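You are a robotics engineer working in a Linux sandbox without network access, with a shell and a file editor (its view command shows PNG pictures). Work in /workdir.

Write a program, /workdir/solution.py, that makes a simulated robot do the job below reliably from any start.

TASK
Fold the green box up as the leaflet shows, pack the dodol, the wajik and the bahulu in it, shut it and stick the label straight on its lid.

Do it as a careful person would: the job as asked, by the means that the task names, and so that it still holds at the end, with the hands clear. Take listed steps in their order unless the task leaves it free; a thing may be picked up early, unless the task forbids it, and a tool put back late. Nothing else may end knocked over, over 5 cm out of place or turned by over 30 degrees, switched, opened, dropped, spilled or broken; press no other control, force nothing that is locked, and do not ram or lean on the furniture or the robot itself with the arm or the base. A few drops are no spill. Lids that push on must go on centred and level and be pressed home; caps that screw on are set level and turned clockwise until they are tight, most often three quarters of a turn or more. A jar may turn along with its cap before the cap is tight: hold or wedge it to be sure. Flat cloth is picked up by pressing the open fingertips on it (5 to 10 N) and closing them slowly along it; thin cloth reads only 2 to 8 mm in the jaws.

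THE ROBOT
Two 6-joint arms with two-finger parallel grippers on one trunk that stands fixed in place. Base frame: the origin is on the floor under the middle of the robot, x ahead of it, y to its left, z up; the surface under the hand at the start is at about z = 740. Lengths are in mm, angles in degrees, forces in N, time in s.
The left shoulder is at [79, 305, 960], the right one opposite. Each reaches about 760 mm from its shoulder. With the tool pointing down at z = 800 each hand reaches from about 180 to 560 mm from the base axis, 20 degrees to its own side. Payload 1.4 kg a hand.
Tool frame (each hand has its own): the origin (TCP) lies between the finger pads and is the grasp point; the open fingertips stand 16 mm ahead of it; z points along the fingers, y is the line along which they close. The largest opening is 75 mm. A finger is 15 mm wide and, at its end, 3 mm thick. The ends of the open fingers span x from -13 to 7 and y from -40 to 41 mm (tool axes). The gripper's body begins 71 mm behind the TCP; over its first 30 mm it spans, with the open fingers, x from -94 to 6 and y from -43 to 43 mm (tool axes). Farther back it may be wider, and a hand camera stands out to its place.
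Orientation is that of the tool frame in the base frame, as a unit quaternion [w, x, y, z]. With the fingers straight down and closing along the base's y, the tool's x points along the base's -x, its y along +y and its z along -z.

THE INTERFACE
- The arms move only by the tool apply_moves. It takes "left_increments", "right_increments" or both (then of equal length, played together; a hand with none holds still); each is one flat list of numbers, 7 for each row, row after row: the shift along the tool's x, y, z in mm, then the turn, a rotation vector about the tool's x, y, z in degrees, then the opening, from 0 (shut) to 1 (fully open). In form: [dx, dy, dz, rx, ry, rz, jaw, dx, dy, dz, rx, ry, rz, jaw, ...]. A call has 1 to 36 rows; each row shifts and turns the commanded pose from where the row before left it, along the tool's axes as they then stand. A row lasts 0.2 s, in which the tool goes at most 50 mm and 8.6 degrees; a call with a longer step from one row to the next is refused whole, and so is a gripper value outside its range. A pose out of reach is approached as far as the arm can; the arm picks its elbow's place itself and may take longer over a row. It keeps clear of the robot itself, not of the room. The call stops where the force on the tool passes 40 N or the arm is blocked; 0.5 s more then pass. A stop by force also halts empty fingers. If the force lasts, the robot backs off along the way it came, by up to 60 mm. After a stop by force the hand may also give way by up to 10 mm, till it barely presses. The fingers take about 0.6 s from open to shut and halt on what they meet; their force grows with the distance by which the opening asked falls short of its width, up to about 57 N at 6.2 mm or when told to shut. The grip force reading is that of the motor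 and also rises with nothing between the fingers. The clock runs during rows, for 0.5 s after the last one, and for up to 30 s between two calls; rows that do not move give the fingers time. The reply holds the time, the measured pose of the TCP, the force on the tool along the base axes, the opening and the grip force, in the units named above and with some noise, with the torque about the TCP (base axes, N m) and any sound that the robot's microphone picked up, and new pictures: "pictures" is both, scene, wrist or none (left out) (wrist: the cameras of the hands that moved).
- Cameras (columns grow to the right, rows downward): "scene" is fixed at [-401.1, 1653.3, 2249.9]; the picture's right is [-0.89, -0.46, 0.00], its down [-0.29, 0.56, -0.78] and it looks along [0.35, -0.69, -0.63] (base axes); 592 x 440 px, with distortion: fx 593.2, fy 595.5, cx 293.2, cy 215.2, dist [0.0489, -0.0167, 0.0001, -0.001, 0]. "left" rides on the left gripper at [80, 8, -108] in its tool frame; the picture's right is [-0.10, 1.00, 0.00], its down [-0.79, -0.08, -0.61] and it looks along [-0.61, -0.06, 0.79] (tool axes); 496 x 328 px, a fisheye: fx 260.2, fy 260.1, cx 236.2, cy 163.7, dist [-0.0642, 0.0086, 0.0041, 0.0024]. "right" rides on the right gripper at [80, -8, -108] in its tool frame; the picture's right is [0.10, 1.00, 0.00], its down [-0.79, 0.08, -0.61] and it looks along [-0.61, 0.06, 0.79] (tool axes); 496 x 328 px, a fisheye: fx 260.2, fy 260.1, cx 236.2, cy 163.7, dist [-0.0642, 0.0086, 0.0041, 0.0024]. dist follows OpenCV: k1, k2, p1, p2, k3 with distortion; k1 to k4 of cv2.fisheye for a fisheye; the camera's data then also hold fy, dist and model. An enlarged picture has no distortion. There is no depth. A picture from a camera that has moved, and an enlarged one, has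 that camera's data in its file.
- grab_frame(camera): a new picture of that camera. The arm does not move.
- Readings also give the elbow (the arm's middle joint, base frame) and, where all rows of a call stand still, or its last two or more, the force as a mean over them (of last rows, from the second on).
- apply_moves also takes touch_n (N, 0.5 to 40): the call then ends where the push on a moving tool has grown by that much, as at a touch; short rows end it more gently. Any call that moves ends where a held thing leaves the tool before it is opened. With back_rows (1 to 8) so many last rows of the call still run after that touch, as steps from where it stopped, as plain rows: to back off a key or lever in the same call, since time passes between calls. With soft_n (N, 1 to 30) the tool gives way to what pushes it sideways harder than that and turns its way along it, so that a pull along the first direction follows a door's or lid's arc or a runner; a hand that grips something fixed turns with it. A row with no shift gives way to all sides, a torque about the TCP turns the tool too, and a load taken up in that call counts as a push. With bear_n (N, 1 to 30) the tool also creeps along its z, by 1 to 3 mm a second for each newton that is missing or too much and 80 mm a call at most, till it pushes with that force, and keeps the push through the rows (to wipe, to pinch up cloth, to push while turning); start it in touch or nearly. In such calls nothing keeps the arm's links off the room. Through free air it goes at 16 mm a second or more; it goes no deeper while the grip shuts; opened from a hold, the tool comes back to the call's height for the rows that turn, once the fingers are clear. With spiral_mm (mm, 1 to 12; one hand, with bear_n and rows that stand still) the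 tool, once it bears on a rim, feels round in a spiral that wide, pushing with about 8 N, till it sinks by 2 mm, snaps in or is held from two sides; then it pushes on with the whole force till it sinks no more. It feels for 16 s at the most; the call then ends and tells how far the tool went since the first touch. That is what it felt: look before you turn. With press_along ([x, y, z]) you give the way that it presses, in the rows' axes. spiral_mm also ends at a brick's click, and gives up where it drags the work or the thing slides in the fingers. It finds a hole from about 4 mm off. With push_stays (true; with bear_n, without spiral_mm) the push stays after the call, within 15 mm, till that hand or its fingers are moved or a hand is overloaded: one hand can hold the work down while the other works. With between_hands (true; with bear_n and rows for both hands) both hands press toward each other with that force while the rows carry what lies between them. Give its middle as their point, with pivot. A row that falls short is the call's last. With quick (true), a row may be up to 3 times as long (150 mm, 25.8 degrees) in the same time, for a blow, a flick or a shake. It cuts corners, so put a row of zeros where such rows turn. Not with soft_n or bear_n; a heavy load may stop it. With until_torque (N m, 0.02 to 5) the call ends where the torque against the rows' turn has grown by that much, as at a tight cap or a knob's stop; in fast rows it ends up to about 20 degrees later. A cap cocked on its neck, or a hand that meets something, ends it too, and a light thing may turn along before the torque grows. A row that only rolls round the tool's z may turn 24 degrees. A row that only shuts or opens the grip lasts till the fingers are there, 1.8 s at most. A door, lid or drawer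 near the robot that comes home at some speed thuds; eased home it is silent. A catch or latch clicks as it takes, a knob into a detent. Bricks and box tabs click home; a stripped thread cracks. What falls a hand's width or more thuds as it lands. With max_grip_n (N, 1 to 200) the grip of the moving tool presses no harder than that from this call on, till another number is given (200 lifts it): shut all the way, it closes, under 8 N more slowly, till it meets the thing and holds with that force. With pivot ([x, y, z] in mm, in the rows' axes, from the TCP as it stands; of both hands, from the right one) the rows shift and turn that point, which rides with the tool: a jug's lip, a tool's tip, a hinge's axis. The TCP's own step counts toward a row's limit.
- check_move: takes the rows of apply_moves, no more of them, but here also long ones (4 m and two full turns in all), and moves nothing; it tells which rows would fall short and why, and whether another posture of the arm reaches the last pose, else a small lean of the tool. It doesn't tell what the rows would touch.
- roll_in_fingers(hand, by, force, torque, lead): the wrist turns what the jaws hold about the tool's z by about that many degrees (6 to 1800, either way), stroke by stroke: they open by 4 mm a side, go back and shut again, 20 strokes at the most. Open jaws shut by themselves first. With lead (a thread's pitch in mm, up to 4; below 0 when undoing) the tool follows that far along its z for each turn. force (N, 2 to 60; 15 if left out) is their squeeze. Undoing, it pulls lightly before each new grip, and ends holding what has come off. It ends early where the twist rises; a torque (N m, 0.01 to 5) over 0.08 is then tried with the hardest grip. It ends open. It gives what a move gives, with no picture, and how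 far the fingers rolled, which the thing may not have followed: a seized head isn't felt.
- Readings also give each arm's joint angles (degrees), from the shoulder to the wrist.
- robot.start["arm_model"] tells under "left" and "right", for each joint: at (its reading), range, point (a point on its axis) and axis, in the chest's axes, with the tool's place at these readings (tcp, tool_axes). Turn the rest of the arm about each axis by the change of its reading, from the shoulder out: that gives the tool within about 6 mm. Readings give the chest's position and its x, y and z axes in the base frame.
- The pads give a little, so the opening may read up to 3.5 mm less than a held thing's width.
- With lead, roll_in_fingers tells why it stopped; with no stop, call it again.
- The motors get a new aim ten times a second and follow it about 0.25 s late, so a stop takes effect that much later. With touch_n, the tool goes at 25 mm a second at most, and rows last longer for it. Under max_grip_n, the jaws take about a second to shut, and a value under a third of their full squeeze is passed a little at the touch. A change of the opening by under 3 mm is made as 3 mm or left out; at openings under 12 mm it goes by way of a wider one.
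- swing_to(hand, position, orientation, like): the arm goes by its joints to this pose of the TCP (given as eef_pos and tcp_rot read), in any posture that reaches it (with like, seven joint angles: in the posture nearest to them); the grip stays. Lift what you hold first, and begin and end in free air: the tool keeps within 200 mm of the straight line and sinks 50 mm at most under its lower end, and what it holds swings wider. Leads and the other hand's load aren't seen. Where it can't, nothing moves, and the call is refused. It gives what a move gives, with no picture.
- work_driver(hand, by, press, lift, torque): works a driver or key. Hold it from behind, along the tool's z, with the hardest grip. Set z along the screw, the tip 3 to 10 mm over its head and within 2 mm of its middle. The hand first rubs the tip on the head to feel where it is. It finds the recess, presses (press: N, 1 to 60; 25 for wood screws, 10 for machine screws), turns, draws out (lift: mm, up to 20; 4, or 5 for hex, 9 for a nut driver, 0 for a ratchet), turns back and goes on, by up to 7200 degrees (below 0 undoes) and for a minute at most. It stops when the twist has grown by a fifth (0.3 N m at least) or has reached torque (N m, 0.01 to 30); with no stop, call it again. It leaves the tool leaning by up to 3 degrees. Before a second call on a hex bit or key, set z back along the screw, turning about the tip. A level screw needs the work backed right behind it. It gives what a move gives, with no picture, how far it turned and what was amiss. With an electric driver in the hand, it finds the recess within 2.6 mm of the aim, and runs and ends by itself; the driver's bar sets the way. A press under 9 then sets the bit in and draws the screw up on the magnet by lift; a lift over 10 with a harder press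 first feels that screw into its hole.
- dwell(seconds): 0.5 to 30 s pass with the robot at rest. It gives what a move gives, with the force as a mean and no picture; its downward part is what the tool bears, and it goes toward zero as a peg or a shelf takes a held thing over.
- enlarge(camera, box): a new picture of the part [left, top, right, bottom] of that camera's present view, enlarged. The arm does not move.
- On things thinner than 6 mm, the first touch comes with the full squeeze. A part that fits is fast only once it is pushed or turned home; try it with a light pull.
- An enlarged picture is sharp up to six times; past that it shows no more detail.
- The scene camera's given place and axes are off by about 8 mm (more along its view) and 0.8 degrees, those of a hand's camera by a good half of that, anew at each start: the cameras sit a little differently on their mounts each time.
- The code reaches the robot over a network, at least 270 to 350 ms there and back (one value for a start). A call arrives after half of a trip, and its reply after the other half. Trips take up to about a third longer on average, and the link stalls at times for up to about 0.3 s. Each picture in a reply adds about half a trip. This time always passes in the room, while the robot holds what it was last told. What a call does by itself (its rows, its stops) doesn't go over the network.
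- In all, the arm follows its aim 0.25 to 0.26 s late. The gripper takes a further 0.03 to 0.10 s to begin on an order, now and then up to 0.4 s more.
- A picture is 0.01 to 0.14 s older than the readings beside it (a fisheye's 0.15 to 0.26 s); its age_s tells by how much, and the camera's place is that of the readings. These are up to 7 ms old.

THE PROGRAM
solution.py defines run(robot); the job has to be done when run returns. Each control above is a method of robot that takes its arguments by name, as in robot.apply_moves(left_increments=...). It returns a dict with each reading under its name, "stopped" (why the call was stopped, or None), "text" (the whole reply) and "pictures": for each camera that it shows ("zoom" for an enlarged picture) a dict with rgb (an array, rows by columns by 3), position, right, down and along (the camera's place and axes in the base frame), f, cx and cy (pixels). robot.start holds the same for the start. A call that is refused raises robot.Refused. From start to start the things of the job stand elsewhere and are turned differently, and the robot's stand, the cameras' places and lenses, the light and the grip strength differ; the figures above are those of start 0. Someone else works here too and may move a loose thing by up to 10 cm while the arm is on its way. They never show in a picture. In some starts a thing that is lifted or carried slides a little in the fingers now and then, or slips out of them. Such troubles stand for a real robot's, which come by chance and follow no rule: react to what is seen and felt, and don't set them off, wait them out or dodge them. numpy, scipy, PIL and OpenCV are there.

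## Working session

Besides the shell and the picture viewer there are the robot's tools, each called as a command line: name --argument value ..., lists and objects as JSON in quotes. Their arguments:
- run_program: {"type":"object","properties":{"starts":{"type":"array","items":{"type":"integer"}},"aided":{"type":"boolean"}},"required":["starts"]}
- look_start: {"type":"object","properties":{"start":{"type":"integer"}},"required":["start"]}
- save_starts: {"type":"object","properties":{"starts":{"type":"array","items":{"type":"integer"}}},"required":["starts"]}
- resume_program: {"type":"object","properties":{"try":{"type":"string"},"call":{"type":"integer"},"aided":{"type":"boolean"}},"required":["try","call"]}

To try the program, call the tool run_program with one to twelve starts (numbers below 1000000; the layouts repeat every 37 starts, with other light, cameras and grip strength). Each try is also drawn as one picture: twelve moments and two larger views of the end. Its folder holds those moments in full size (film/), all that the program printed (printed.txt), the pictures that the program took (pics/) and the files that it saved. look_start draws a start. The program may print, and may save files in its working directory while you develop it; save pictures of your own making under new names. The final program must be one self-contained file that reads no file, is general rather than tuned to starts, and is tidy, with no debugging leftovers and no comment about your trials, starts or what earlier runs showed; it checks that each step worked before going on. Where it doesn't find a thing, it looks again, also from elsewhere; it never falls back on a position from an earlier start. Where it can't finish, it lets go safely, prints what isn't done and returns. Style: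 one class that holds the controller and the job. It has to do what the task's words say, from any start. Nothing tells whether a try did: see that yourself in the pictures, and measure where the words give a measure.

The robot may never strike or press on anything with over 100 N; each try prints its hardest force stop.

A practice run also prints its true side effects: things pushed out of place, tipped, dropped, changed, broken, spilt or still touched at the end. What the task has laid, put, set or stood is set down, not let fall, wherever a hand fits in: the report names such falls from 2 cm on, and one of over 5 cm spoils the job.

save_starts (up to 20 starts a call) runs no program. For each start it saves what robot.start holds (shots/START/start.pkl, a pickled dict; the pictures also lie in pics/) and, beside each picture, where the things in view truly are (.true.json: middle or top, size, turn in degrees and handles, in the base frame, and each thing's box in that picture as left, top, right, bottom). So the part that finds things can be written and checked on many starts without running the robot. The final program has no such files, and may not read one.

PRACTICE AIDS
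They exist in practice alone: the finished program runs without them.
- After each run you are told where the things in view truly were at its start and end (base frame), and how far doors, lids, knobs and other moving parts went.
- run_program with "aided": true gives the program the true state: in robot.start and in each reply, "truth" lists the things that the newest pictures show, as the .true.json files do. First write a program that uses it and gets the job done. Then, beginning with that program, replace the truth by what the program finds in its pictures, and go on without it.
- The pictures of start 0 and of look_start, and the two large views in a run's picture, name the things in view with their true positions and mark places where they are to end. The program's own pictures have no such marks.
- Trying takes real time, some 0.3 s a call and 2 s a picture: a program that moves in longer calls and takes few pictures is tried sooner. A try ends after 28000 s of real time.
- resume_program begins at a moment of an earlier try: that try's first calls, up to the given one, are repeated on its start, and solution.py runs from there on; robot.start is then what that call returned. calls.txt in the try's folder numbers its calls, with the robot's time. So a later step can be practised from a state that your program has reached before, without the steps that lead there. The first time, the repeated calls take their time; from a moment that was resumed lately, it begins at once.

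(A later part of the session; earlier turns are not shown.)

```bash
cd /workdir && python3 - <<'EOF'
import re
s=open('src/20_vision.py').read()
# fit_box: all creases are free, each by its own doubt
old=s[s.index('    def fit_box('):s.index('        for reach in reaches:\n            eye, angles = state()')]
new='''    def fit_box(self, view, eye, guess, spread, reaches):
        """Fits the camera's pose (box frame) and the creases to a view.

        spread: how far the box (shift, yaw) and the camera (turn, shift) may be off.
        """
        names, free = list(self.panels), self.unsure
        columns = [names.index(name) for name in free]
        prior = np.r_[spread[0], spread[0], spread[1], [spread[2]] * 3, [spread[3]] * 3, list(free.values())] ** -2.0
        x, start = np.zeros(len(prior)), eye

        def state():
            return (inv(planar(*x[:3], 0)) @ start @ motion(x[3:9]),
                    {name: guess.get(name, self.angles[name]) + d for name, d in zip(free, x[9:])})

'''
s=s.replace(old,new)
s=s.replace('''            hits=hit.sum(), share=hit.mean() if len(hit) else 0.0, edges=e, hit=hit,
''','''            hits=hit.sum(), share=hit.mean() if len(hit) else 0.0, score=hit.sum() - 0.7 * (~hit).sum(), edges=e, hit=hit,
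            seen={name: hit[(self.edges.panel[e.index] == k) & (self.edges.crease[e.index] == 0)] for k, name in enumerate(names)},
''')
old=s[s.index('    def look(self'):s.index('    def calibrate(')]
new='''    def look(self, h, view=None, guesses=({},)):
        """Looks at the box and updates its place and its creases. Returns the fit if the box was seen."""
        view, fits = view or self.shoot(h), []
        known = sum(look.hand == h for look in self.looks) > 4
        fine, wide = (6, 4, 3, 2, 2), (20, 16, 12, 8, 5, 3, 2, 2)

        def starts():
            if known:
                yield self.box, (3, 1, 0.5, 2), fine if len(guesses) == 1 else wide[2:]
            if self.box_places:
                yield self.box, (15, 4, 0.7, 3) if known else (20, 5, 4, 20), wide
            if not any(fit.share > 0.6 for fit in fits):
                for place in self.spot_box(view):
                    yield place, (20, 6, 0.7, 3) if known else (25, 6, 4, 20), wide

        for place, spread, reaches in starts():
            fits += [self.fit_box(view, inv(place) @ self.eye(view), guess, spread, reaches) for guess in guesses]
            if self.box_places and max(fit.share for fit in fits) > 0.7:
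                break
        fit = max(fits, key=lambda fit: fit.score, default=None)
        if fit is None or fit.hits < 50 or fit.share < 0.55:
            return None
        for name, doubt in fit.doubt.items():
            self.angles[name], self.unsure[name] = fit.angles[name], min(self.unsure[name], max(1.5 * doubt, 1.0))
        self.remember(view, fit)
        return fit

    def vantages(self, h, target, far=(190, 290), count=500):
        """Free poses in which a hand's camera looks down on a point, and how far the arm has to go for each."""
        a = self.arms[h]
        turns = (spin(self.random.uniform(-32, 32, (count, 3)) * (1, 1, 0), 1.0)
                 @ spin(Z, self.random.uniform(-180, 180, count)) @ spin(Y, 180))
        goals = placed(turns, target, carry(a.mount, unit((0, -0.27, 1)) * self.random.uniform(*far, (count, 1))))
        q, spare = self.motor_angles(h, goals)
        goals, q = goals[spare > 5], q[spare > 5]
        body = self.body(h, q, OPEN)
        good = np.minimum(self.room(body), self.gap(body[:, 1], self.box_slabs())) > 14
        good &= goals[:, 2, 3] > TABLE + 45
        return goals[good], norm((q[good] - a.q) * (2, 2, 1.5, 1, 1, 0.7))

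    def insight(self, h, goal, names):
        """How well a hand's camera would see, from a pose, the worst of some creases and the box as a whole."""
        eye = inv(self.box) @ goal @ self.arms[h].mount
        points, outward, up, usable, poses = self.edge_points(eye[:3, 3], {})
        local = carry(inv(eye), points)
        usable &= (abs(project(self.robot.start["pictures"][h], local) - (248, 150)) < (230, 140)).all(1) & (local[:, 2] > 0)
        hand = self.hand_balls(h, inv(self.box) @ goal, OPEN), self.radii[:len(self.hand)]
        usable[usable] = ~self.hidden(eye[:3, 3], points[usable], poses, hand)
        rays = points - eye[:3, 3]
        across = unit(np.cross(np.cross(up, outward), rays)) / norm(rays)[:, None]
        seen = [usable.sum() / 130]
        for name in names:
            k, panel = list(self.panels).index(name), self.panels[name]
            moves = np.cross(poses[k, :3, :3] @ panel.axis, points - carry(poses[k], panel.hinge))
            seen.append(norm(dot(moves, across) * usable * self.moved_by[self.edges.panel, k]) / 0.6)
        return min(*seen, 1.2)

    def inspect(self, h, after, disturbed=()):
        """Finds out how the creases stand that a step should have brought to these angles."""
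        before = {name: self.angles[name] for name in after}
        guesses = [{name: before[name] + (after[name] - before[name]) * t for name in after} for t in (1, 0, 0.55, 1.25)]
        self.angles.update(after)
        self.unsure.update({name: max(self.unsure[name], 2.5) for name in self.unsure if abs(self.angles[name]) > 8})
        self.unsure.update({**dict.fromkeys(disturbed, 7.0), **dict.fromkeys(after, 12.0)})
        names = [name for name in after if "top" not in name]
        middle = np.mean([carry(self.folded()[name], [*self.panels[name].outline.mean(0), 0]) for name in ["floor", *names]], 0)
        for attempt in range(6):
            hand = h if attempt % 3 < 2 else OTHER[h]
            if attempt or self.insight(hand, self.arms[hand].goal, names) < 0.7:
                goals, far = self.vantages(hand, carry(self.box, middle))
                near = np.argsort(far + (far < 35 * bool(attempt)) * 500)[:30]
                if not len(near):
                    continue
                best = max(near, key=lambda k: self.insight(hand, goals[k], names) - far[k] / 400 + self.random.uniform(0, 0.1))
                self.reach(hand, goals[best], OPEN)
            fit = self.look(hand, guesses=guesses if after else ({},))
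            if fit and all(fit.doubt[name] < 4 + 3 * ("inner" in name) and fit.seen[name].sum() >= 0.4 * len(fit.seen[name]) for name in names):
                return True
            self.unsure.update(dict.fromkeys(after, 12.0))
        return False

'''
s=s.replace(old,new)
old=s[s.index('    def spot_blank('):]
new='''    def spot_box(self, view):
        """Poses at which the box, as it is folded, covers the green of a view."""
        red, green, blue = np.moveaxis(view.rgb, -1, 0)
        evidence = np.where((green > 1.25 * red + 4) & (green > 1.08 * blue + 3), 1.0, -1.0) * self.free_pixels(view)
        grid = np.stack(choices(np.arange(-225, 230, 25.0), np.arange(-105, 280, 25.0), [HALF_CARD]), -1)
        points = np.vstack([carry(fold, grid[(grid[:, :2] @ panel.normals.T < panel.limits).all(1)])
                            for panel, fold in zip(self.panels.values(), self.folded().values())])
        known = len(self.looks) > 8
        middle, spread = (self.box_places[-1], np.array([130, 130, 35])) if known else ((380, 0, 0), np.array([250, 330, 180]))
        places = middle + spread * self.random.uniform(-1, 1, (3000 if known else 9000, 3))
        for size in (24, 16, 10, 6, 4):
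            local = carry(inv(self.eye(view)) @ planar(*places.T), points)
            pixels = project(view.camera, local).astype(np.float32)
            scores = (cv2.remap(evidence, pixels[..., 0], pixels[..., 1], cv2.INTER_NEAREST) * (local[..., 2] > 0)).sum(1)
            best = []
            while len(best) < 4 and scores.max() > 15:
                best.append(places[scores.argmax()])
                scores[norm(wrap((places - best[-1]) * (0.25, 0.25, 1))) < 18] = 0
            if not best:
                return []
            places = np.vstack([best, np.repeat(best, 250, 0) + self.random.normal(0, size, (250 * len(best), 3)) * (1, 1, 0.4)])
        return [planar(*place) for place in best]
'''
s=s.replace(old,new)
open('src/20_vision.py','w').write(s)

s=open('src/10_arm.py').read()
s=s.replace('''        self.box_places = []
''','''        self.unsure = dict.fromkeys(list(self.panels)[1:], 0.2)
        self.box_places = []
''').replace("        self.stiffness = CREASE\n","")
open('src/10_arm.py','w').write(s)

s=open('src/15_room.py').read()
s=s.replace('''    def gap(self, centres''','''    def box_slabs(self):
        return self.slabs(place=self.box) if self.box_places else {}

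    def gap(self, centres''').replace("        slabs = self.slabs(place=self.box) if self.box_places else {}\n","        slabs = self.box_slabs()\n")
open('src/15_room.py','w').write(s)

s=open('src/30_plan.py').read()
s=s.replace('''self.random.uniform(0, 6 * step.held if step.title != "hold" else 9, len(costs))''','''self.random.uniform(0, step.variety, len(costs))''')
s=s.replace("touch=touch, held=held, holders=None,","touch=touch, held=held, holders=None, variety=2 + 4 * held,")
s=s.replace('''title="hold", touch=(), goals''','''variety=9, touch=(), goals''')
open('src/30_plan.py','w').write(s)
s=open('src/40_fold.py').read()
s=s.replace('''force=frame[:3, 2] * force * (1, 1, 1 + 0 * share) * (jaw > 50 or Z), **more)''','''force=frame[:3, 2] * force * (1 if jaw > 50 else Z), **more)''')
open('src/40_fold.py','w').write(s)

s=open('sim/sim.py').read()
s=s.replace("c, rad = s.P.balls(h, a1[h], s.jaw[h] * 75); o = OTHER[h]; c2, r2 = s.P.balls(o, a1.get(o, s.aim[o]), s.jaw[o] * 75)","c = s.P.balls(h, a1[h], s.jaw[h] * 75); o = OTHER[h]; c2 = s.P.balls(o, a1.get(o, s.aim[o]), s.jaw[o] * 75); rad = r2 = s.P.radii")
s=s.replace("s.clen = np.array([norm(P.panels[k].outline[0] - P.panels[k].outline[-1]) for k in s.cn]) * R.uniform(.85, 1.2)","s.clen = np.array([P.panels[k].length for k in s.cn]) * R.uniform(.8, 1.25)")
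open('sim/sim.py','w').write(s)

s=open('ex/dev.py').read()
s=s.replace("def look(s, h, free=None, view=None):","def look(s, h, view=None, guesses=({},)):").replace("f = super().look(h, free, view)","a0 = dict(s.angles); f = super().look(h, view, guesses)")
s=s.replace("""' '.join(f'{k}={v:.1f}({s.now(k):.1f})' for k, v in f.angles.items())""","""' '.join(f'{short(k)}={v:.0f}({s.now(k):.0f})~{f.doubt[k]:.1f}' for k, v in f.angles.items() if abs(v - s.now(k)) > 3 or k in guesses[0])""")
s=s.replace("def say(*a)","def short(k): return ''.join(w[0] for w in k.split()) if ' ' in k else k\ndef say(*a)")
s=s.replace("truth=dict(s.robot.truth),","truth=dict(s.robot.truth), angles=a0, unsure=u0, guesses=guesses, learnt={k: s.arms[k].learnt for k in HANDS}, box=b0, arms=view.arms,").replace("a0 = dict(s.angles); f =","a0, u0, b0 = dict(s.angles), dict(s.unsure), s.box_places[-1:]; f =")
open('ex/dev.py','w').write(s)
EOF
cat > sim/par.py <<'EOF'
CARD_DENSITY, MU_CARD, MU_FINGER, MU_PAD, PAD, IMPRATIO, LIMITS, INNER_END = 190, .5, .55, 1.0, 30, 10, (-100, 170), 227.5
FEEDER_OFF = (0, 42.5, -75)
FEEDER = [(cube((-59, -59, 0), (59, 61, 74.9)), (50, 52, 58))]
LEAFLETS = {}
LEAFLET = [(carry(swing(np.zeros(3), Y, 25.), cube((0, -150, 0), (4, 150, 220))), (200, 200, 195))]
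def crease(s, a, dt):
    p = s.peak = np.clip(s.peak, a - 15, a + 15); s.peak += (a - p) * dt / 17 * (abs(a - .6 * p) > .4 * abs(p) + 6)
    s.m.qpos_spring[s.ca] = np.radians(.6 * s.peak) if not RATCHET else np.radians(ratchet(s, a, dt)); s.m.jnt_stiffness[s.cj] = 2.3e-3 * s.clen
RATCHET = True
def ratchet(s, a, dt):
    r = s.rest
    r = np.where(a > r, np.maximum(r, .6 * (a - 15)), np.where(a < 0, np.minimum(r, .6 * (a + 15)), r))
    r = r + np.where(a > 0, np.maximum(.6 * a - r, 0), np.minimum(.6 * a - r, 0)) * dt / 17 * (abs(a - r) > 4)
    s.rest = r; return r
def extras(s):
    m, d = s.m, s.d
    for h in HANDS:
        e = m.equality(h + ' tab').id
        if not d.eq_active[e]:
            p = np.array([-SIDE[h] * 227.5, 0, 1.5]); w = carry(inv(s.B('floor')) @ s.B(h + ' inner'), p)
            if abs(w[0]) > 89 and w[2] < 9 and abs(w[0]) < 100:
                m.eq_data[e, :3] = p / 1e3; m.eq_data[e, 3:6] = w / 1e3; d.eq_active[e] = 1; s.sounds.append('click')
EOF
cat > ex/x2.py <<'EOF'

def truth_obstacles(p):
    T = p.robot.truth; off = np.eye(4)
    t = T.get('green box')
    if t: off = p.box @ inv(planar(*t['centre'][:2], t['yaw'])); off = shift(p.box[0, 3] - t['centre'][0], p.box[1, 3] - t['centre'][1], 0)
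    for k in ('dodol', 'wajik', 'bahulu'):
        if k in T: p.obstacles[k] = (off @ planar(*T[k]['centre'][:2], T[k]['yaw']), np.array([-23, -42.5, 0]), np.array([23, 42.5, 18]))
    if 'label' in T:
        L = off @ planar(*T['label']['centre'][:2], T['label']['yaw'])
        p.obstacles['feeder'] = (L, np.array([-60, -18, 0]), np.array([60, 104, 76]))
        p.obstacles['label'] = (L, np.array([-30, -40, 70]), np.array([30, 40, 78]))
    p.obstacles['leaflet'] = (planar(720, 0, 0) @ swing(np.zeros(3), Y, 25.), np.array([0, -150, 0]), np.array([60, 150, 220]))
    p.table_edge = 120
def start_up(p):
    views = {h: p.prepare(h, p.robot.start['pictures'][h]) for h in HANDS}
    for h in HANDS: say(p.fit_mount(views[h])); p.look(h, view=views[h])
    truth_obstacles(p)
    for h in HANDS: p.park(OTHER[h]); p.calibrate(h, 9); say(p.arms[h].learnt)
    truth_obstacles(p)
def experiment(p):
    start_up(p)
    for k in range(45):
        t = time.time(); steps = p.folding_steps()
        if not steps: say('TRAY DONE'); break
        say(f'steps {time.time() - t:.1f}s', [s.title for s in steps][:6])
        try: p.advance(steps)
        except Snag as e: say('SNAG', e); p.recover()
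EOF
cat >> ex/dev.py <<'EOF'
def _begin(s, job):
    g = job.step.goals[job.index, 0]
    say(f"=== {job.step.title} by {job.hand} t={s.reply['t']} cost {job.cost:.0f} along {g[:3, 2] * 10} box {s.box_places[-1]}", 'to %s' % np.r_[job.way[-1, :2, 3], heading(job.way[-1])] if hasattr(job, 'way') else ''); Packer.begin(s, job)
def _play(s, job, phase, scale=1.0, **o):
    Packer.play(s, job, phase, scale, **o); s.state(f'{phase} x{scale:.2f}', job.hand)
Dev.begin, Dev.play = _begin, _play
EOF
python3 - <<'EOF'
s=open('/workdir/src/30_plan.py').read()
s=s.replace('''    # ---------------------------------------------------------------- moving the box
''','''    def recover(self):
        """Lets go after a step that went wrong, draws both hands back and looks at the whole box."""
        for h in HANDS:
            a = self.arms[h]
            self.move({h: to(force=0 * Z, jaw=max(a.jaw, 30), rows=3)}, max_grip_n=200)
            self.resync(h)
            if a.goal[2, 3] < TABLE + 130:
                ways = [a.goal @ shift(0, 0, -45), shift(0, 0, 45) @ a.goal @ shift(0, 0, -30), shift(0, 0, 60) @ a.goal]
                spare = self.motor_angles(h, np.array(ways))[1]
                if spare.max() > 0:
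                    self.move({h: ways[np.argmax(spare > 0)]}, 12)
        self.touched = True
        self.inspect(max(HANDS, key=lambda h: SIDE[h] * self.box[1, 3]), {}, self.unsure)

    # ---------------------------------------------------------------- moving the box
''')
open('/workdir/src/30_plan.py','w').write(s)
EOF
./mk.sh x2 && time timeout 500 python3 sim/go.py 9; cut -c1-230 sim/out/run_start9/out.txt | tail -60
```

```text
9 robot 1 s; real 1 s; calls 0
False
  look left [0] hits 348 0.94 misfit 0 place [300.8  34.5 -87.3] NEW  0.5s
False
  look right [0] hits 351 0.89 misfit 1 place [312.2  32.6 -84.9]   0.1s
Traceback (most recent call last):
  File "/workdir/sim/out/run_start9/prog.py", line 1589, in run
    try: experiment(p)
         ~~~~~~~~~~^^^
  File "/workdir/sim/out/run_start9/prog.py", line 1618, in experiment
    start_up(p)
    ~~~~~~~~^^^
  File "/workdir/sim/out/run_start9/prog.py", line 1615, in start_up
    for h in HANDS: p.park(OTHER[h]); p.calibrate(h, 9); say(p.arms[h].learnt)
                    ~~~~~~^^^^^^^^^^
  File "/workdir/sim/out/run_start9/prog.py", line 589, in park
    self.travel(h, goal)
    ~~~~~~~~~~~^^^^^^^^^
  File "/workdir/sim/out/run_start9/prog.py", line 576, in travel
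    path = self.route(h, goal, jaw)
  File "/workdir/sim/out/run_start9/prog.py", line 556, in route
    first, last = room(np.array([a.q, end]))
                  ~~~~^^^^^^^^^^^^^^^^^^^^^^
  File "/workdir/sim/out/run_start9/prog.py", line 551, in room
    body = self.body(h, q[:, None], np.array([jaw, a.jaw]))
  File "/workdir/sim/out/run_start9/prog.py", line 498, in body
    return np.stack([self.balls(h, q + push * (SOFTNESS + GIVE), jaw), self.true_balls(h, q, jaw)], -3)
                     ~~~~~~~~~~^^^^^^^^^^^^^^^^^^^^^^^^^^^^^^^^^^^^^^
  File "/workdir/sim/out/run_start9/prog.py", line 490, in balls
    return np.concatenate([self.hand_balls(h, tool, jaw), np.stack(more, -2)], -2)
           ~~~~~~~~~~~~~~^^^^^^^^^^^^^^^^^^^^^^^^^^^^^^^^^^^^^^^^^^^^^^^^^^^^^^^^^
ValueError: all the input array dimensions except for the concatenation axis must match exactly, but along dimension 1, the array at index 0 has size 2 and the array at index 1 has size 1

real	0m1.926s
user	0m1.510s
sys	0m0.259s
```

```bash
cd /workdir && python3 - <<'EOF'
s=open('src/15_room.py').read()
s=s.replace("body = self.body(h, q[:, None], np.array([jaw, a.jaw]))","body = self.body(h, np.stack([q, q], 1), np.array([jaw, a.jaw]))")
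open('src/15_room.py','w').write(s)
s=open('ex/x2.py').read()
s=s.replace("    for h in HANDS: say(p.fit_mount(views[h])); p.look(h, view=views[h])","""    for h in HANDS:
        a = p.arms[h]
        if hasattr(p.robot.r, 'err'): a.mean[12:18] = a.learnt[12:18] = p.robot.r.err[h][12:18] + p.random.normal(0, 1, 6) * np.repeat((.08, .5), 3); a.weight[12:18, 12:18] = np.diag(np.repeat((.1, .6), 3) ** -2.)
        else: say(p.fit_mount(views[h]))
        p.look(h, view=views[h])""")
open('ex/x2.py','w').write(s)
EOF
./mk.sh x2 && time timeout 500 python3 sim/go.py 9; cut -c1-230 sim/out/run_start9/out.txt | tail -n +22 | head -70
```

```text
9 robot 909 s; real 173 s; calls 468
[-0.9  0.6  0.4 -0.8 -0.   2.5 -0.3 -0.3 -0.1  0.3  7.2  6.8 -0.4 -0.3 -0.2  1.7 -0.8 -4.2  0.   0.  -0.1  0.6  1.  -0. ]
steps 0.1s ['lever left inner', 'lever right inner', 'lever left wing', 'lever right wing', 'lever tuck', 'lever front']
=== lever left inner by left t=90.1 cost -29 along [ 0.5 -1.4 -9.9] box [315.9  35.  -86.7] 
  look left [40] hits 199 0.85 misfit 1 place [316.   35.  -86.7]   0.1s
[41] near x1.00 t=94.9 | l tip[-194.6   -6.2   11.5] err[1.  0.  0.1] F[ 0.8 -0.4 -2.9] w75.0 B311,24,741,-86,0
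[42] press x1.00 t=97.7 | l tip[-195.6   -3.     3.4] err[-0.6  3.2  0.7] F[ 0.2  0.1 20.5] w66.1 B310,25,742,-86,0 lwt=1.0
[43] lift x1.00 t=100.2 | l tip[-189.7   -2.5   25.3] err[ 1.1  3.7 -0.1] F[ 0.5  1.6 16. ] w57.9 B310,25,742,-86,0 liw=13.0 lwt=-0.8
[44] leave x1.00 t=102.8 | l tip[-195.2   -5.9   67. ] err[0.2 0.4 0.2] F[ 1.4  0.7 -0.9] w75.0 B310,25,741,-86,0 liw=12.7
  look left [46] hits 248 0.92 misfit 1 place [315.9  35.4 -86.9] NEW li=13(13)~1.1 0.2s
steps 0.2s ['lever left inner', 'lever right inner', 'lever left wing', 'lever right wing', 'lever tuck', 'lever front']
=== lever left inner by left t=105.3 cost -29 along [ 0.5 -1.4 -9.9] box [315.9  35.4 -86.9] 
  look left [48] hits 203 0.87 misfit 1 place [315.8  35.8 -86.9]   0.1s
[49] near x1.00 t=110.0 | l tip[-194.2   -6.    11.4] err[ 0.5  0.2 -0. ] F[1.  0.2 0.6] w75.0 B310,25,741,-86,0 liw=12.7
[50] press x1.00 t=112.8 | l tip[-195.7   -2.2    3. ] err[-1.5  4.   0.3] F[ 2.2 -0.7 20.6] w66.0 B310,26,742,-86,0 liw=12.7 lwt=0.9
[51] lift x1.00 t=115.3 | l tip[-189.3   -1.7   24.8] err[ 1.2  4.6 -0.3] F[ 0.3 -2.2 15.5] w55.4 B310,26,741,-86,0 liw=48.1 lwt=9.8
[52] leave x1.00 t=117.9 | l tip[-194.3   -5.8   67. ] err[0.2 0.5 0.1] F[ 1.2 -1.  -2.4] w75.0 B310,26,741,-86,0 liw=20.0 lwt=0.6
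  look left [53] hits 185 0.87 misfit 0 place [314.6  37.2 -87.1] NEW li=21(20)~0.9 0.2s
steps 0.2s ['fold left inner 115', 'fold left inner 115', 'lever right inner', 'lever left wing', 'lever right wing', 'lever tuck']
=== fold left inner 115 by left t=118.0 cost -30 along [ 0.  -2.6 -9.7] box [314.6  37.2 -87.1] 
  look left [55] hits 186 0.87 misfit 0 place [314.8  37.1 -87.1]   0.1s
[56] pinch x1.00 t=125.6 | l tip[-162.7   -2.5   49. ] err[3.4 3.3 3.7] F[ 5.8 17.2  1.1] w0 B313,22,743,-86,0 lfe=1.0 liw=51.9 low=0.8 lwt=37.7
SNAG the flap is not in the fingers
  look left [60] hits 216 0.82 misfit 0 place [321.4  -0.5 -86.2] NEW lbe=-3(0)~3.8 lo=3(-0)~2.4 lt=5(14)~5.7 0.2s
steps 0.2s ['fold left inner 115', 'fold left inner 115', 'lever right inner', 'lever left wing', 'lever right wing', 'lever tuck']
=== fold left inner 115 by left t=130.3 cost -33 along [ -0.5   0.  -10. ] box [321.4  -0.5 -86.2] 
  look left [62] hits 180 0.74 misfit 2 place [321.2  -0.4 -86.1]  lt=9(14)~4.6 li=30(25)~4.4 0.1s
[63] pinch x1.00 t=137.4 | l tip[-159.8    0.4   45.3] err[4.2 0.6 0.6] F[-27.3  -4.2   1.9] w0 B319,-16,742,-85,0 bw=0.6 fw=0.6 lbe=0.9 liw=53.0 llw=0.7 lwt=39.3 l=-0.6 riw=0.5 rwt=0.5
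SNAG the flap is not in the fingers
  look right [67] hits 291 0.75 misfit 0 place [327.2 -38.3 -84.4] NEW lt=11(15)~4.8 li=31(26)~5.2 0.2s
steps 0.2s ['lever right inner', 'lever left wing', 'lever right wing', 'lever tuck', 'lever front', 'lever right inner']
=== slide by left inner by left t=142.0 cost -33 along [  0.1   0.  -10. ] box [327.2 -38.3 -84.4] to [326.9   7.7 -93.8]
  look left [69] hits 178 0.75 misfit 2 place [327.3 -38.1 -84.4]  lt=11(15)~4.8 li=31(26)~4.6 0.1s
[70] pinch x1.00 t=150.2 | l tip[-165.5   -1.3   42.3] err[ 1.  -1.5  1.9] F[-25.6   2.   34.5] w0 B322,-50,742,-84,0 fw=0.9 liw=50.2 lwt=39.3 l=0.9
SNAG the flap is not in the fingers
  look right [74] hits 221 0.58 misfit 147 place [325.3 -25.9 -87.7] NEW tuck=-5(-0)~2.2 lfe=4(-0)~1.6 lbe=7(-0)~1.8 lo=13(9)~1.8 lt=14(22)~5.2 lw=6(-0)~2.1 rbe=-2(1)~2.7 ro=-1(3)~2.1 rw=-11(2)~2.4 0.5s
steps 0.3s ['lever right inner', 'lever left wing', 'lever right wing', 'lever tuck', 'lever front', 'lever right inner']
SNAG the box can't be moved
  look right [78] hits 298 0.76 misfit 3 place [329.4 -38.8 -83.2] NEW lt=11(16)~4.9 li=31(26)~5.2 rw=-3(-0)~1.5 0.2s
steps 0.2s ['lever right inner', 'lever left wing', 'lever right wing', 'lever tuck', 'lever front', 'lever right inner']
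=== slide by left inner by left t=161.7 cost -33 along [ -0.3   0.  -10. ] box [329.4 -38.8 -83.2] to [319.8   0.2 -92.3]
  look left [80] hits 190 0.76 misfit 1 place [329.1 -38.5 -83.2]  lt=12(16)~4.7 li=31(26)~4.5 0.1s
[81] pinch x1.00 t=170.0 | l tip[-163.5    3.4   48.5] err[1.3 3.4 5.7] F[-1.2 -1.1  2.3] w1.7 B322,-51,743,-83,1 bw=1.5 liw=52.0 lwt=39.8
[83] leave x1.00 t=175.1 | l tip[-162.1    3.7  103.1] err[0.8 3.7 5.5] F[-1.7  1.5 -1.3] w34.0 B323,-55,741,-91,0 liw=27.5 low=1.1 lwt=17.7
  look left [84] hits 203 0.92 misfit 3 place [327.2 -43.7 -91.5] NEW lt=22(18)~7.3 li=25(28)~7.3 0.4s
  look left [86] hits 331 0.93 misfit 1 place [327.2 -43.7 -91.5]  lt=25(18)~7.2 li=22(28)~7.1 0.3s
  look right [89] hits 311 0.83 misfit 1 place [326.9 -43.9 -91.5]  lt=24(18)~6.8 li=22(28)~7.0 0.3s
  look left [92] hits 313 0.97 misfit 1 place [326.9 -43.8 -91.5]  lt=23(18)~6.1 li=23(28)~5.9 0.2s
steps 0.2s ['lever right inner', 'lever left wing', 'lever right wing', 'lever tuck', 'lever front', 'lever right inner']
=== lever right wing by right t=192.0 cost -20 along [-0.5  1.4 -9.9] box [326.9 -43.8 -91.5] 
  look right [94] hits 111 0.99 misfit 1 place [327.2 -43.8 -91.5]  lt=23(18)~9.1 li=23(28)~8.9 0.1s
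[95] near x1.00 t=198.3 | r tip[107.  185.3   9.9] err[-3.9 -2.6 -1.4] F[ 0.7 -2.1 -0.2] w75.0 B323,-54,741,-91,0 liw=27.5 low=1.1 lwt=17.7
[97] press x1.00 t=202.2 | r tip[111.7 189.    2.7] err[1.3 1.1 0.2] F[-1.7 -1.7 18.2] w65.9 B323,-55,742,-91,0 liw=27.5 low=1.1 lwt=17.7
[98] lift x1.00 t=204.2 | r tip[111.3 189.5  15.9] err[-2.1  1.6 -0.9] F[ 1.9  0.5 15.5] w53.6 B323,-54,742,-91,0 liw=27.5 low=1.1 lwt=17.7 rlw=25.7
[99] leave x1.00 t=206.6 | r tip[110.1 188.6  67.9] err[-0.8  0.7  1.4] F[ 1.2 -0.1  0.3] w75.0 B323,-54,741,-91,0 liw=27.5 low=1.1 lwt=17.7 rlw=6.7
  look right [101] hits 200 0.93 misfit 1 place [327.6 -43.4 -91.5] NEW lt=23(18)~9.1 li=23(28)~8.9 rw=7(7)~0.9 0.2s
steps 0.2s ['lever right inner', 'lever left wing', 'lever right wing', 'lever tuck', 'lever front', 'lever right inner']
=== lever right wing by right t=208.9 cost -20 along [-0.5  1.4 -9.9] box [327.6 -43.4 -91.5] 
  look right [103] hits 105 1.00 misfit 0 place [327.5 -43.2 -91.4]  lt=23(18)~9.1 li=23(28)~8.9 0.1s
[104] near x1.00 t=213.7 | r tip[113.1 186.7   9.5] err[ 2.7 -0.5 -1.5] F[-1.2 -0.8  1.3] w75.0 B323,-54,741,-91,0 liw=27.5 low=1.1 lwt=17.7 rlw=6.7
[107] press x1.00 t=218.6 | r tip[110.  188.1   2.4] err[0.1 0.9 0.3] F[ 0.6 -0.3 20.5] w66.0 B323,-54,742,-91,0 liw=27.5 low=1.1 lwt=17.7 rlw=6.8
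[108] lift x1.00 t=220.6 | r tip[111.  188.8  15.6] err[-2.   1.7 -1. ] F[-0.3 -0.4 15. ] w53.4 B323,-54,742,-91,0 liw=27.5 low=1.1 lwt=17.7 rlw=32.7
[109] leave x1.00 t=223.0 | r tip[109.5 187.8  67.5] err[-0.8  0.7  1.4] F[-0.8 -0.9 -0.2] w75.0 B323,-54,741,-91,0 liw=27.5 low=1.1 lwt=17.7 rlw=10.8
  look right [111] hits 235 0.87 misfit 1 place [327.6 -42.8 -91.2] NEW li=20(28)~6.7 rw=8(11)~0.9 0.2s
steps 0.2s ['lever right inner', 'lever left wing', 'lever right wing', 'lever tuck', 'lever front', 'lever right inner']
=== lever right wing by right t=225.7 cost -20 along [-0.5  1.4 -9.9] box [327.6 -42.8 -91.2] 
  look right [113] hits 105 0.99 misfit 0 place [327.7 -43.1 -91.2]  li=20(28)~8.9 0.1s
[114] near x1.00 t=230.9 | r tip[110.5 186.    9.4] err[-0.2 -1.4 -1.5] F[-0.1 -0.3 -0.5] w75.0 B323,-54,741,-91,0 liw=27.5 low=1.1 lwt=17.7 rlw=10.8
[117] press x1.00 t=235.8 | r tip[111.3 188.5   2.4] err[1.1 1.1 0.3] F[-0.8 -1.7 19.3] w65.9 B323,-54,742,-91,0 liw=27.5 low=1.1 lwt=17.7 rlw=10.9
[118] lift x1.00 t=237.8 | r tip[110.7 189.   15.2] err[-2.7  1.6 -1.2] F[-0.1  0.9 14.2] w53.1 B323,-54,742,-91,0 liw=27.5 low=1.1 lwt=17.7 rlw=37.1
[119] leave x1.00 t=240.2 | r tip[109.7 188.2  67.5] err[-0.8  0.8  1.5] F[-0.9  0.2  1.1] w75.0 B323,-54,741,-91,0 liw=27.5 low=1.1 lwt=17.7 rlw=13.5
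real	2m53.404s
user	2m48.253s
sys	0m3.744s
```

```bash
cd /workdir && ls runs; grep -h -E "fold (90|130)" runs/020_*/out.txt | cut -c1-200; ls runs/020_start9 runs/020_start9/film | head -30; head -c 1500 runs/020_start9/calls.txt
```

```text
003_start8
004_start9
005_start9
006_start9
007_start9
008_start9
009_start9
010_start9
011_start9
012_start9
013_start0
013_start1
013_start2
013_start9
014_start9
015_start9
016_start9
017_start9
018_start9
019_start9
020_start120
020_start157
020_start194
020_start46
020_start83
020_start9
[94] fold 90 t=189.0 | l tip[-172.5    0.2   29.3] err[-4.4  0.2 -4.2] F[-1.3 -0.2  2.1] w10.1 B317,-22,742,-85,0 liw=27.3 lwt=1.7
[96] fold 130 t=194.0 | l tip[-145.3    2.9   18.2] err[ 2.3  2.9 -7.8] F[ 0.4  0.5 -0.7] w0.0 B354,-32,742,-90,0 liw=22.4
[94] fold 90 t=198.0 | l tip[-171.2   -0.6   28.7] err[-3.1 -0.6 -4.8] F[-0.7 -1.2  0.1] w0.0 B318,-29,742,-85,0 liw=21.9
[96] fold 130 t=202.9 | l tip[-145.     1.4   18.1] err[ 2.5  1.4 -7.9] F[-1.7 -2.1  1.5] w0.0 B318,-29,742,-85,0 liw=21.9
[103] fold 90 t=198.1 | l tip[-168.8    1.7   31.7] err[-0.7  1.7 -1.8] F[-2.4 -0.1  3.3] w11.6 B315,-17,742,-86,0 liw=31.8 lwt=2.8
[105] fold 130 t=203.5 | l tip[-144.4    0.7   18.8] err[ 3.1  0.7 -7.2] F[-1.1 -1.9  0.2] w0.0 B345,-33,742,-91,0 liw=21.3
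[94] fold 90 t=189.1 | l tip[-171.3    0.7   30.1] err[-3.2  0.7 -3.4] F[ 0.6 -0.7  0. ] w0.0 B318,-20,742,-85,0 liw=21.6 lwt=1.3
[96] fold 130 t=193.9 | l tip[-144.2    3.1   18. ] err[ 3.3  3.1 -8. ] F[-1.9 -1.8  0.9] w0.0 B318,-20,742,-85,0 liw=21.6 lwt=1.3
runs/020_start9:
calls.txt
film
film.png
log.pkl
out.txt
pics
printed.txt
solution.py

runs/020_start9/film:
00_0s.png
01_26s.png
02_42s.png
03_66s.png
04_86s.png
05_99s.png
06_119s.png
07_134s.png
08_160s.png
09_192s.png
10_214s.png
11_242s.png
1 3.6 s apply_moves
2 7.6 s apply_moves
3 8.0 s grab_frame
4 11.0 s apply_moves
5 11.3 s grab_frame
6 17.8 s apply_moves
7 18.2 s grab_frame
8 20.8 s apply_moves
9 21.2 s grab_frame
10 26.4 s apply_moves
11 26.7 s grab_frame
12 30.9 s apply_moves
13 31.3 s grab_frame
14 35.0 s apply_moves
15 35.3 s grab_frame
16 42.4 s apply_moves
17 42.7 s grab_frame
18 45.3 s apply_moves
19 45.6 s grab_frame
20 52.0 s apply_moves
21 55.6 s apply_moves
22 56.0 s grab_frame
23 58.0 s apply_moves
24 58.4 s grab_frame
25 62.2 s apply_moves
26 62.6 s grab_frame
27 65.6 s apply_moves
28 66.0 s grab_frame
29 72.8 s apply_moves
30 73.2 s grab_frame
31 80.1 s apply_moves
32 80.4 s grab_frame
33 86.0 s apply_moves
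34 86.3 s grab_frame
35 91.1 s apply_moves
36 91.5 s grab_frame
37 98.9 s apply_moves
38 99.3 s grab_frame
39 105.3 s apply_moves
40 106.6 s apply_moves
41 107.0 s grab_frame
42 108.7 s apply_moves
43 109.0 s grab_frame
44 110.7 s apply_moves
45 111.1 s grab_frame
46 112.9 s apply_moves
47 113.2 s grab_frame
48 115.3 s apply_moves
49 119.3 s apply_moves
50 120.5 s apply_moves
51 120.8 s grab_frame
52 122.6 s apply_moves
53 123.0 s grab_frame
54 124.9 s apply_moves
55 125.2 s grab_frame
56 126.9 s apply_moves
57 127.3 s grab_frame
58 129.4 s apply_moves
59 133.9 s apply_moves
60 137.4 s apply_moves
61 138.8 s apply_moves
62 139.1 s grab_frame
63 141.0 s apply_moves
64 141.4 s grab_frame
65 143.2 s apply_moves
66 143.6 s grab_frame
67 145.3 s apply_moves
68 145.7 s grab_frame
69 147.8 s apply
```

```bash
cd /workdir && grep -h -o -E "w[0-9]\.[0-9]" runs/01[0-9]*/out.txt | sort | uniq -c | head -20; python3 - <<'EOF'
s=open('/workdir/sim/sim.py').read()
s=s.replace("""MU_FINGER, .02, c, 'priority="1"')""","""MU_FINGER, .02, c, 'priority="1" solimp=".99 .9995 .0005"')""").replace("""'priority="2" condim="4"'""","""'priority="2" condim="4" solimp=".99 .9995 .0005"'""")
open('/workdir/sim/sim.py','w').write(s)
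s=open('/workdir/src/20_vision.py').read()
s=s.replace("fit.doubt[name] < 4 + 3 * (\"inner\" in name)","fit.doubt[name] < 4 + 5 * (\"inner\" in name)")
open('/workdir/src/20_vision.py','w').write(s)
EOF
./mk.sh x2; (timeout 560 python3 sim/go.py 9 &  timeout 560 python3 sim/go.py 1; wait); cat > sm.sh <<'EOF'
#!/bin/bash
# sm.sh file: one line per step
python3 - "$@" <<'PY'
import sys,re
for f in sys.argv[1:]:
    print('#',f); cur=''
    for l in open(f):
        l=l.rstrip()
        if l.startswith('==='):
            print(cur[:260]); m=re.match(r'=== (.*) by (\w)\w+ t=(\d+)\S* cost (\S+) along (\[.*?\]) box (\[.*?\])(.*)',l); cur=f"{m[3]} {m[1]} {m[2]} {re.sub(r'[.]\d','',' '.join((m[6]+m[7]).split()))}"; n=None
        elif re.match(r'\[\d+\] (near|pinch|first|over)',l) and n is None: n=re.match(r'\[(\d+)',l)[1]; cur+=f' c{n}'
        elif 'look' in l and '~' in l and 'NEW' in l: cur+=' | '+' '.join(re.findall(r'\w+=\S+\)',l))
        elif 'NONE' in l: cur+=' NONE'
        elif any(k in l for k in ('SNAG','SIM ','STOPPED','SOUND','Error','DONE')): cur+=' !'+' '.join(l.split()).replace('SIM ','')[:70]
    print(cur[:400])
PY
EOF
chmod +x sm.sh; ./sm.sh sim/out/run_start{9,1}/out.txt
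```

```text
      1 w0.0
      1 w9.4
9 robot 801 s; real 129 s; calls 445
1 robot 891 s; real 160 s; calls 465
# sim/out/run_start9/out.txt

90 lever left inner l [315 35. -86] c41 | li=14(13)
105 lever left inner l [316 33 -86] c49 | li=22(20)
118 fold left inner 115 l [316 33 -86] c56 | lt=1(22) li=22(37)
140 lever right inner r [329 20 -86] c68 | ri=14(13)
154 lever right inner r [329 21. -86] c76 | ri=22(20)
166 fold right inner 115 r [329 22 -86] c83 | rt=24(19) ri=31(36)
179 lever front r [336 44 -87] c90 | front=1(-0) rt=23(19) ri=32(36)
197 lever front r [335 44 -87] c99 | front=1(-0) rt=23(19) ri=32(36)
215 lever front r [335 43 -87] c109 | front=0(-0) li=33(37) rt=23(19) ri=32(36)
231 lever front r [336 44 -87] c118 | front=0(-0) li=31(37) rt=23(19) ri=32(36)
246 lever front r [335 44 -87] c127 | front=1(-0) rt=23(19) ri=32(36)
262 lever front r [336 44 -87] c136 | front=0(-0) rt=23(19) ri=32(36)
278 lever front r [336 44 -87] c145 | front=0(-0) rt=23(19) ri=32(36)
293 lever front r [335 44 -87] c154 | front=1(-0) rt=23(19) ri=32(36)
308 lever front r [336 44 -87] c163 | front=1(-0) rt=23(19) ri=32(36)
325 lever front r [336 44 -87] c173 | front=0(-0) rt=23(19) ri=32(36)
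340 lever front r [336 44 -87] c182 | front=1(-0) rt=23(19) ri=32(36)
356 lever front r [336 44. -87] c192 | front=1(-0) rt=23(19) ri=32(36)
372 lever front r [336 44. -87] c202 | front=0(-0) rt=23(19) ri=32(36)
388 lever front r [336 44 -87] c211 | front=1(-0) rt=23(19) ri=31(36)
405 lever front r [336 43 -87] c221 | front=1(-0) rt=24(19) ri=32(36)
422 lever front r [335 43 -87] c230 | front=1(-0) rt=24(19) ri=32(36)
437 lever front r [335 44 -87] c239 | front=-0(-0) lt=25(22) rt=23(19) ri=32(36)
453 lever front r [336 44 -87] c248 | front=1(-0) lt=25(22) rt=23(19) ri=32(36)
469 lever front r [335 43 -87] c257 | front=1(-0) rt=23(19) ri=32(36)
484 lever front r [336 44 -87] c266 | front=0(-0) li=33(37) rt=23(19) ri=32(36)
500 lever front r [335 43 -87] c275 | front=1(-0) lt=25(22) li=34(37) rt=23(19) ri=32(36)
516 lever front r [336 43 -87] c284 | front=1(-0) lt=26(22) rt=23(19) ri=32(36)
532 lever front r [336 43 -87] c293 | front=1(-0) lt=25(22) rt=23(19) ri=32(36)
548 lever front r [336 43 -87] c302 | front=1(-0) lt=25(22) rt=23(19) ri=32(36)
563 lever front r [336 44. -87] c311 | front=1(-0) lt=26(22) rt=23(19) ri=32(36)
580 lever front r [335 44 -87] c321 | front=0(-0) rt=23(19) ri=32(36)
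596 lever front r [336 43 -87] c330 | front=0(-0) li=29(37) rt=23(19) ri=32(36)
611 lever front r [335 43 -87] c339 | front=0(-0) li=33(37) rt=23(19) ri=32(36)
627 lever front r [336. 43 -87] c348 | front=1(-0) lt=25(22) li=34(37) rt=23(19) ri=32(36)
642 lever front r [336 43 -87] c357 | front=0(-0) li=32(37) rt=23(19) ri=32(36)
658 lever front r [336. 43 -87] c366 | front=0(-0) li=33(37) rt=23(19) ri=32(36)
673 lever front r [335 43 -87] c375 | front=1(-0) lt=25(22) li=33(37) rt=23(19) ri=32(36)
688 lever front r [336 44 -87] c384 | front=0(-0) lt=25(22) li=33(37) rt=22(19) ri=31(36)
702 lever front r [335 43 -87] c392 | front=0(-0) lt=25(22) li=32(37) rt=22(19) ri=31(36)
717 lever front r [335 43 -87] c401 | front=1(-0) lt=26(22) li=32(37) rt=22(19) ri=31(36)
733 lever front r [336 43 -87] c410 | front=1(-0) lt=25(22) li=33(37) rt=23(19) ri=32(36)
750 lever front r [335 43 -87] c419 | front=1(-0) lt=25(22) li=32(37) rt=23(19) ri=32(36)
768 lever front r [336. 43 -87] c429 | front=-0(-0) lt=25(22) li=33(37) rt=23(19) ri=32(36)
784 lever front r [336 43 -87] c439 | front=1(-0) lt=25(22) li=32(37) rt=23(19) ri=32(36)
# sim/out/run_start1/out.txt

85 lever left wing l [220 132 -86] c43 | lw=2(2)
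108 lever left wing l [219 132 -86] c53 | lw=2(2)
125 lever left wing l [220 132 -87. ] c62 | lw=1(2)
142 lever left wing l [220 131 -87] c71 | lw=8(10)
159 lever left wing l [220 131 -87] c80 | lw=11(13)
178 lever left wing l [219 130. -87] c90 | lw=18(18)
194 fold left wing 152 l [219 128 -88] c99 | lw=87(88)
229 lever right wing l [213 140 -89] c110 | rw=-3(0)
247 lever right wing l [213. 140 -89] c120 | lw=85(88) rw=1(2)
264 lever right wing l [213 141 -88] c130 | lw=85(88) rw=2(4)
282 lever right wing l [213 141 -88] c140 | lw=84(88) rw=4(4)
299 lever right wing l [212 141 -88] c149 | lw=85(88) rw=4(4)
318 lever right wing l [213 142 -88] c159 | lw=85(88) rw=4(4)
336 lever right wing l [212 142 -88] c169 | lw=85(88) rw=7(7)
353 lever right wing l [212 143 -88] c179 | rw=10(13)
370 lever right wing l [212 145. -87] c189 | rw=14(17)
387 lever tuck l [212 146 -87] c199 | tuck=0(0) lw=85(88)
407 fold right wing 152 l [212 147 -87] c209 !STOPPED force !SNAG the arm stopped: force | rbe=-3(0) rw=17(88)
441 lever tuck l [191 102 -91] c219 | tuck=0(0) lbe=-4(0) rbe=-3(0) rw=20(88)
458 lever tuck l [193 104 -91] c228 | tuck=-1(0) lbe=-4(0) rw=20(88)
480 fold right wing 152 l [182. 127 -96] c240 !t=492.1 call 241: left palm touches tuck 1.0 | rw=88(91)
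513 lever tuck l [178 133 -96] c249 | tuck=1(0) lbe=-4(-0) lw=85(88) rw=87(91)
529 lever tuck l [180 135 -96] c258 | tuck=0(0) lbe=-4(0) lw=85(88) rw=87(91)
544 lever tuck l [181 136 -97] c267 | tuck=0(0) lbe=-5(0) lw=85(88) rw=87(91)
558 lever tuck l [183 137 -97] c276 | tuck=0(0) lbe=-4(-0) lw=85(88) ri=-3(0) rw=87(91)
573 lever tuck l [185 138 -97] c285 | tuck=0(0) lbe=-4(-0) lw=85(88) ri=-3(0) rw=87(91)
587 lever tuck l [187 138 -97] c294 | tuck=0(0) lbe=-4(-0) lw=85(88) rw=87(91)
602 lever tuck l [189 140 -97] c303 | tuck=1(0) lbe=-4(-0) lw=85(88) rw=87(91)
617 lever tuck l [191 140 -98] c312 | tuck=0(0) lbe=-4(0) lw=85(88) ri=-3(0) rw=87(91)
631 lever tuck l [192 141 -98] c321 | tuck=1(0) lbe=-4(-0) lw=85(88) ri=-3(0) rw=87(91)
646 lever tuck l [194 142 -98] c330 | tuck=0(0) lbe=-4(0) lw=85(88) rt=3(-0) ri=-4(0) rw=87(91)
661 lever tuck l [196 143 -98] c339 | tuck=0(0) lbe=-4(-0) lw=85(88) rt=3(-0) ri=-4(0) rw=86(91)
675 lever tuck l [198 144 -98] c348 | tuck=1(0) lbe=-4(0) lw=85(88) rt=3(-0) ri=-4(0) rw=87(91)
690 lever tuck l [200 145 -99] c357 | tuck=0(0) lbe=-4(0) lw=85(88) rt=4(-0) ri=-4(0) rw=87(91)
705 lever tuck l [202 146 -99] c366 | tuck=1(0) lbe=-4(-0) lw=85(88) rt=4(-0) ri=-5(0) rw=86(91)
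720 lever tuck l [204 147. -99] c375 | tuck=1(0) lbe=-4(0) lw=85(88) rt=4(-0) ri=-5(0) rw=86(91)
734 lever tuck l [206. 148 -99] c384 | tuck=1(0) lbe=-4(0) lw=85(88) rt=3(-0) ri=-4(0) rw=86(91)
749 lever tuck l [207 148 -99] c393 | tuck=1(1) lbe=-4(0) lw=85(88) rt=3(-0) ri=-5(0) rw=86(91)
763 lever tuck l [ 209 149 -100] c402 | tuck=1(1) lbe=-3(0) lw=85(88) rt=4(-0) ri=-4(0) rw=86(91)
778 lever tuck l [ 211 150 -100] c411 | tuck=0(1) lbe=-3(0) lw=85(88) rt=4(-0) ri=-5(0) rw=86(91)
792 lever tuck l [ 213 150 -100] c420 | tuck=1(1) lw=84(88) rt=4(-0) ri=-5(0) rw=85(91)
814 lever tuck l [ 215 149 -100] c430 | tuck=1(1) lw=84(88) rt=4(-0) ri=-5(0) rw=86(91)
832 lever tuck l [ 216 150 -100] c439 | tuck=0(1) lw=83(88) rt=4(-0) ri=-5(0) rw=87(91)
854 lever tuck l [ 218. 147 -100] c449 | tuck=1(1) lw=84(88) rt=4(-0) ri=-5(0) rw=87(91)
872 lever tuck l [ 219 146. -100] c459 | tuck=0(1) lw=84(88) rt=3(-0) ri=-4(0) rw=86(91)
```

```bash
cd /workdir && for n in 9 46 83 120 157 194; do echo "# $n"; grep -A3 -E "\] lever" runs/020_start$n/out.txt | grep -v "^--" | python3 -c "
import sys,re
L=sys.stdin.read().split('\n')
for i in range(0,len(L)-3,4):
    m=re.match(r'\[\d+\] lever (.*?) t=',L[i])
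    if not m: continue
    f=lambda l:(re.search(r'err\[(.*?)\]',l)[1].split(),re.search(r'F\[(.*?)\]',l)[1].split(),re.search(r' w(\S+)',l)[1],' '.join(re.findall(r'\w+=[-\d.]+',l)[1:]))
    try:
        a,b=f(L[i+1]),f(L[i+2]); print(m[1],'| shut e',*a[0],'F',*a[1],'w',a[2],'| up w',b[2],b[3][-40:])
    except Exception as e: print(m[1],L[i+1][:80])
"; done
```

```text
# 9
left inner left (0, -1, 0) press 15 grip 8 | shut e -1.6 4.9 3.8 F -2.1 -1.1 26.3 w 69.3 | up w 57.0 liw=48.8
front left (-70, 1, -24) press 15 grip 8 | shut e -0.4 -0. 6.8 F -2.6 -0.7 23.8 w 65.8 | up w 36.5 
front left (-70, 1, -24) press 15 grip 8 | shut e -1.4 1.1 6.4 F -5. -2.2 21.7 w 63.4 | up w 18.2 fw=11.0
front left (-70, 1, -24) press 15 grip 8 Traceback (most recent call last):
# 46
# 83
left inner left (0, -1, 0) press 28 grip 15 | shut e -2.7 0.2 3.6 F -3.5 -2.5 37.7 w 73.2 | up w 20.0 lwt=0.9
left inner left (0, -1, 0) press 28 grip 15 | shut e -1.8 0.8 4. F -2.6 -1.6 36.1 w 71.2 | up w 61.0 liw=53.4 lwt=0.7
front right (-70, -1, 0) press 28 grip 15 Traceback (most recent call last):
# 120
left inner left (0, -1, 0) press 22 grip 6 | shut e -1.5 4.4 4.9 F -2.7 -2.2 30.6 w 72.2 | up w 31.8 lwt=0.6
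left inner left (0, -1, 0) press 22 grip 6 | shut e -1.3 3.3 5.1 F -3. -2.2 29.2 w 72.6 | up w 35.8 lwt=0.7
left inner left (0, -1, 0) press 22 grip 6 | shut e -2.6 -3.6 4.4 F -4.1 -1.9 31.4 w 73.0 | up w 24.6 lwt=0.7
# 157
left inner left (0, -1, 0) press 25 grip 12 | shut e -1. 0.7 3.3 F -1.5 -2.6 33.9 w 73.3 | up w 61.1 liw=53.0
front right (-70, -1, 0) press 25 grip 12 | shut e -2.3 -1. 0.8 F -0.7 0.2 29.3 w 72.0 | up w 59.0 fw=20.0
right back ear right (-82, 1, -12) press 25 grip 12 | shut e 1.4 1. -0.6 F 0.2 -0.3 29.7 w 67.1 | up w 23.7 fw=95.0 rbe=4.2 rfe=-40.3
left back ear right (82, -1, -24) press 25 grip 12    STOPPED stopped in row 7 (right hand): the arm was blocked (hand on something
# 194
left inner left (0, -1, 0) press 18 grip 11 | shut e -1.3 0.9 4.4 F -2.7 -2.1 28.6 w 69.5 | up w 60.4 liw=50.7 lwt=1.4
front left (-70, 1, -24) press 18 grip 11 | shut e -0.5 1.1 8.4 F -4.6 -1.6 26. w 65.7 | up w 50.2 fw=15.2
```

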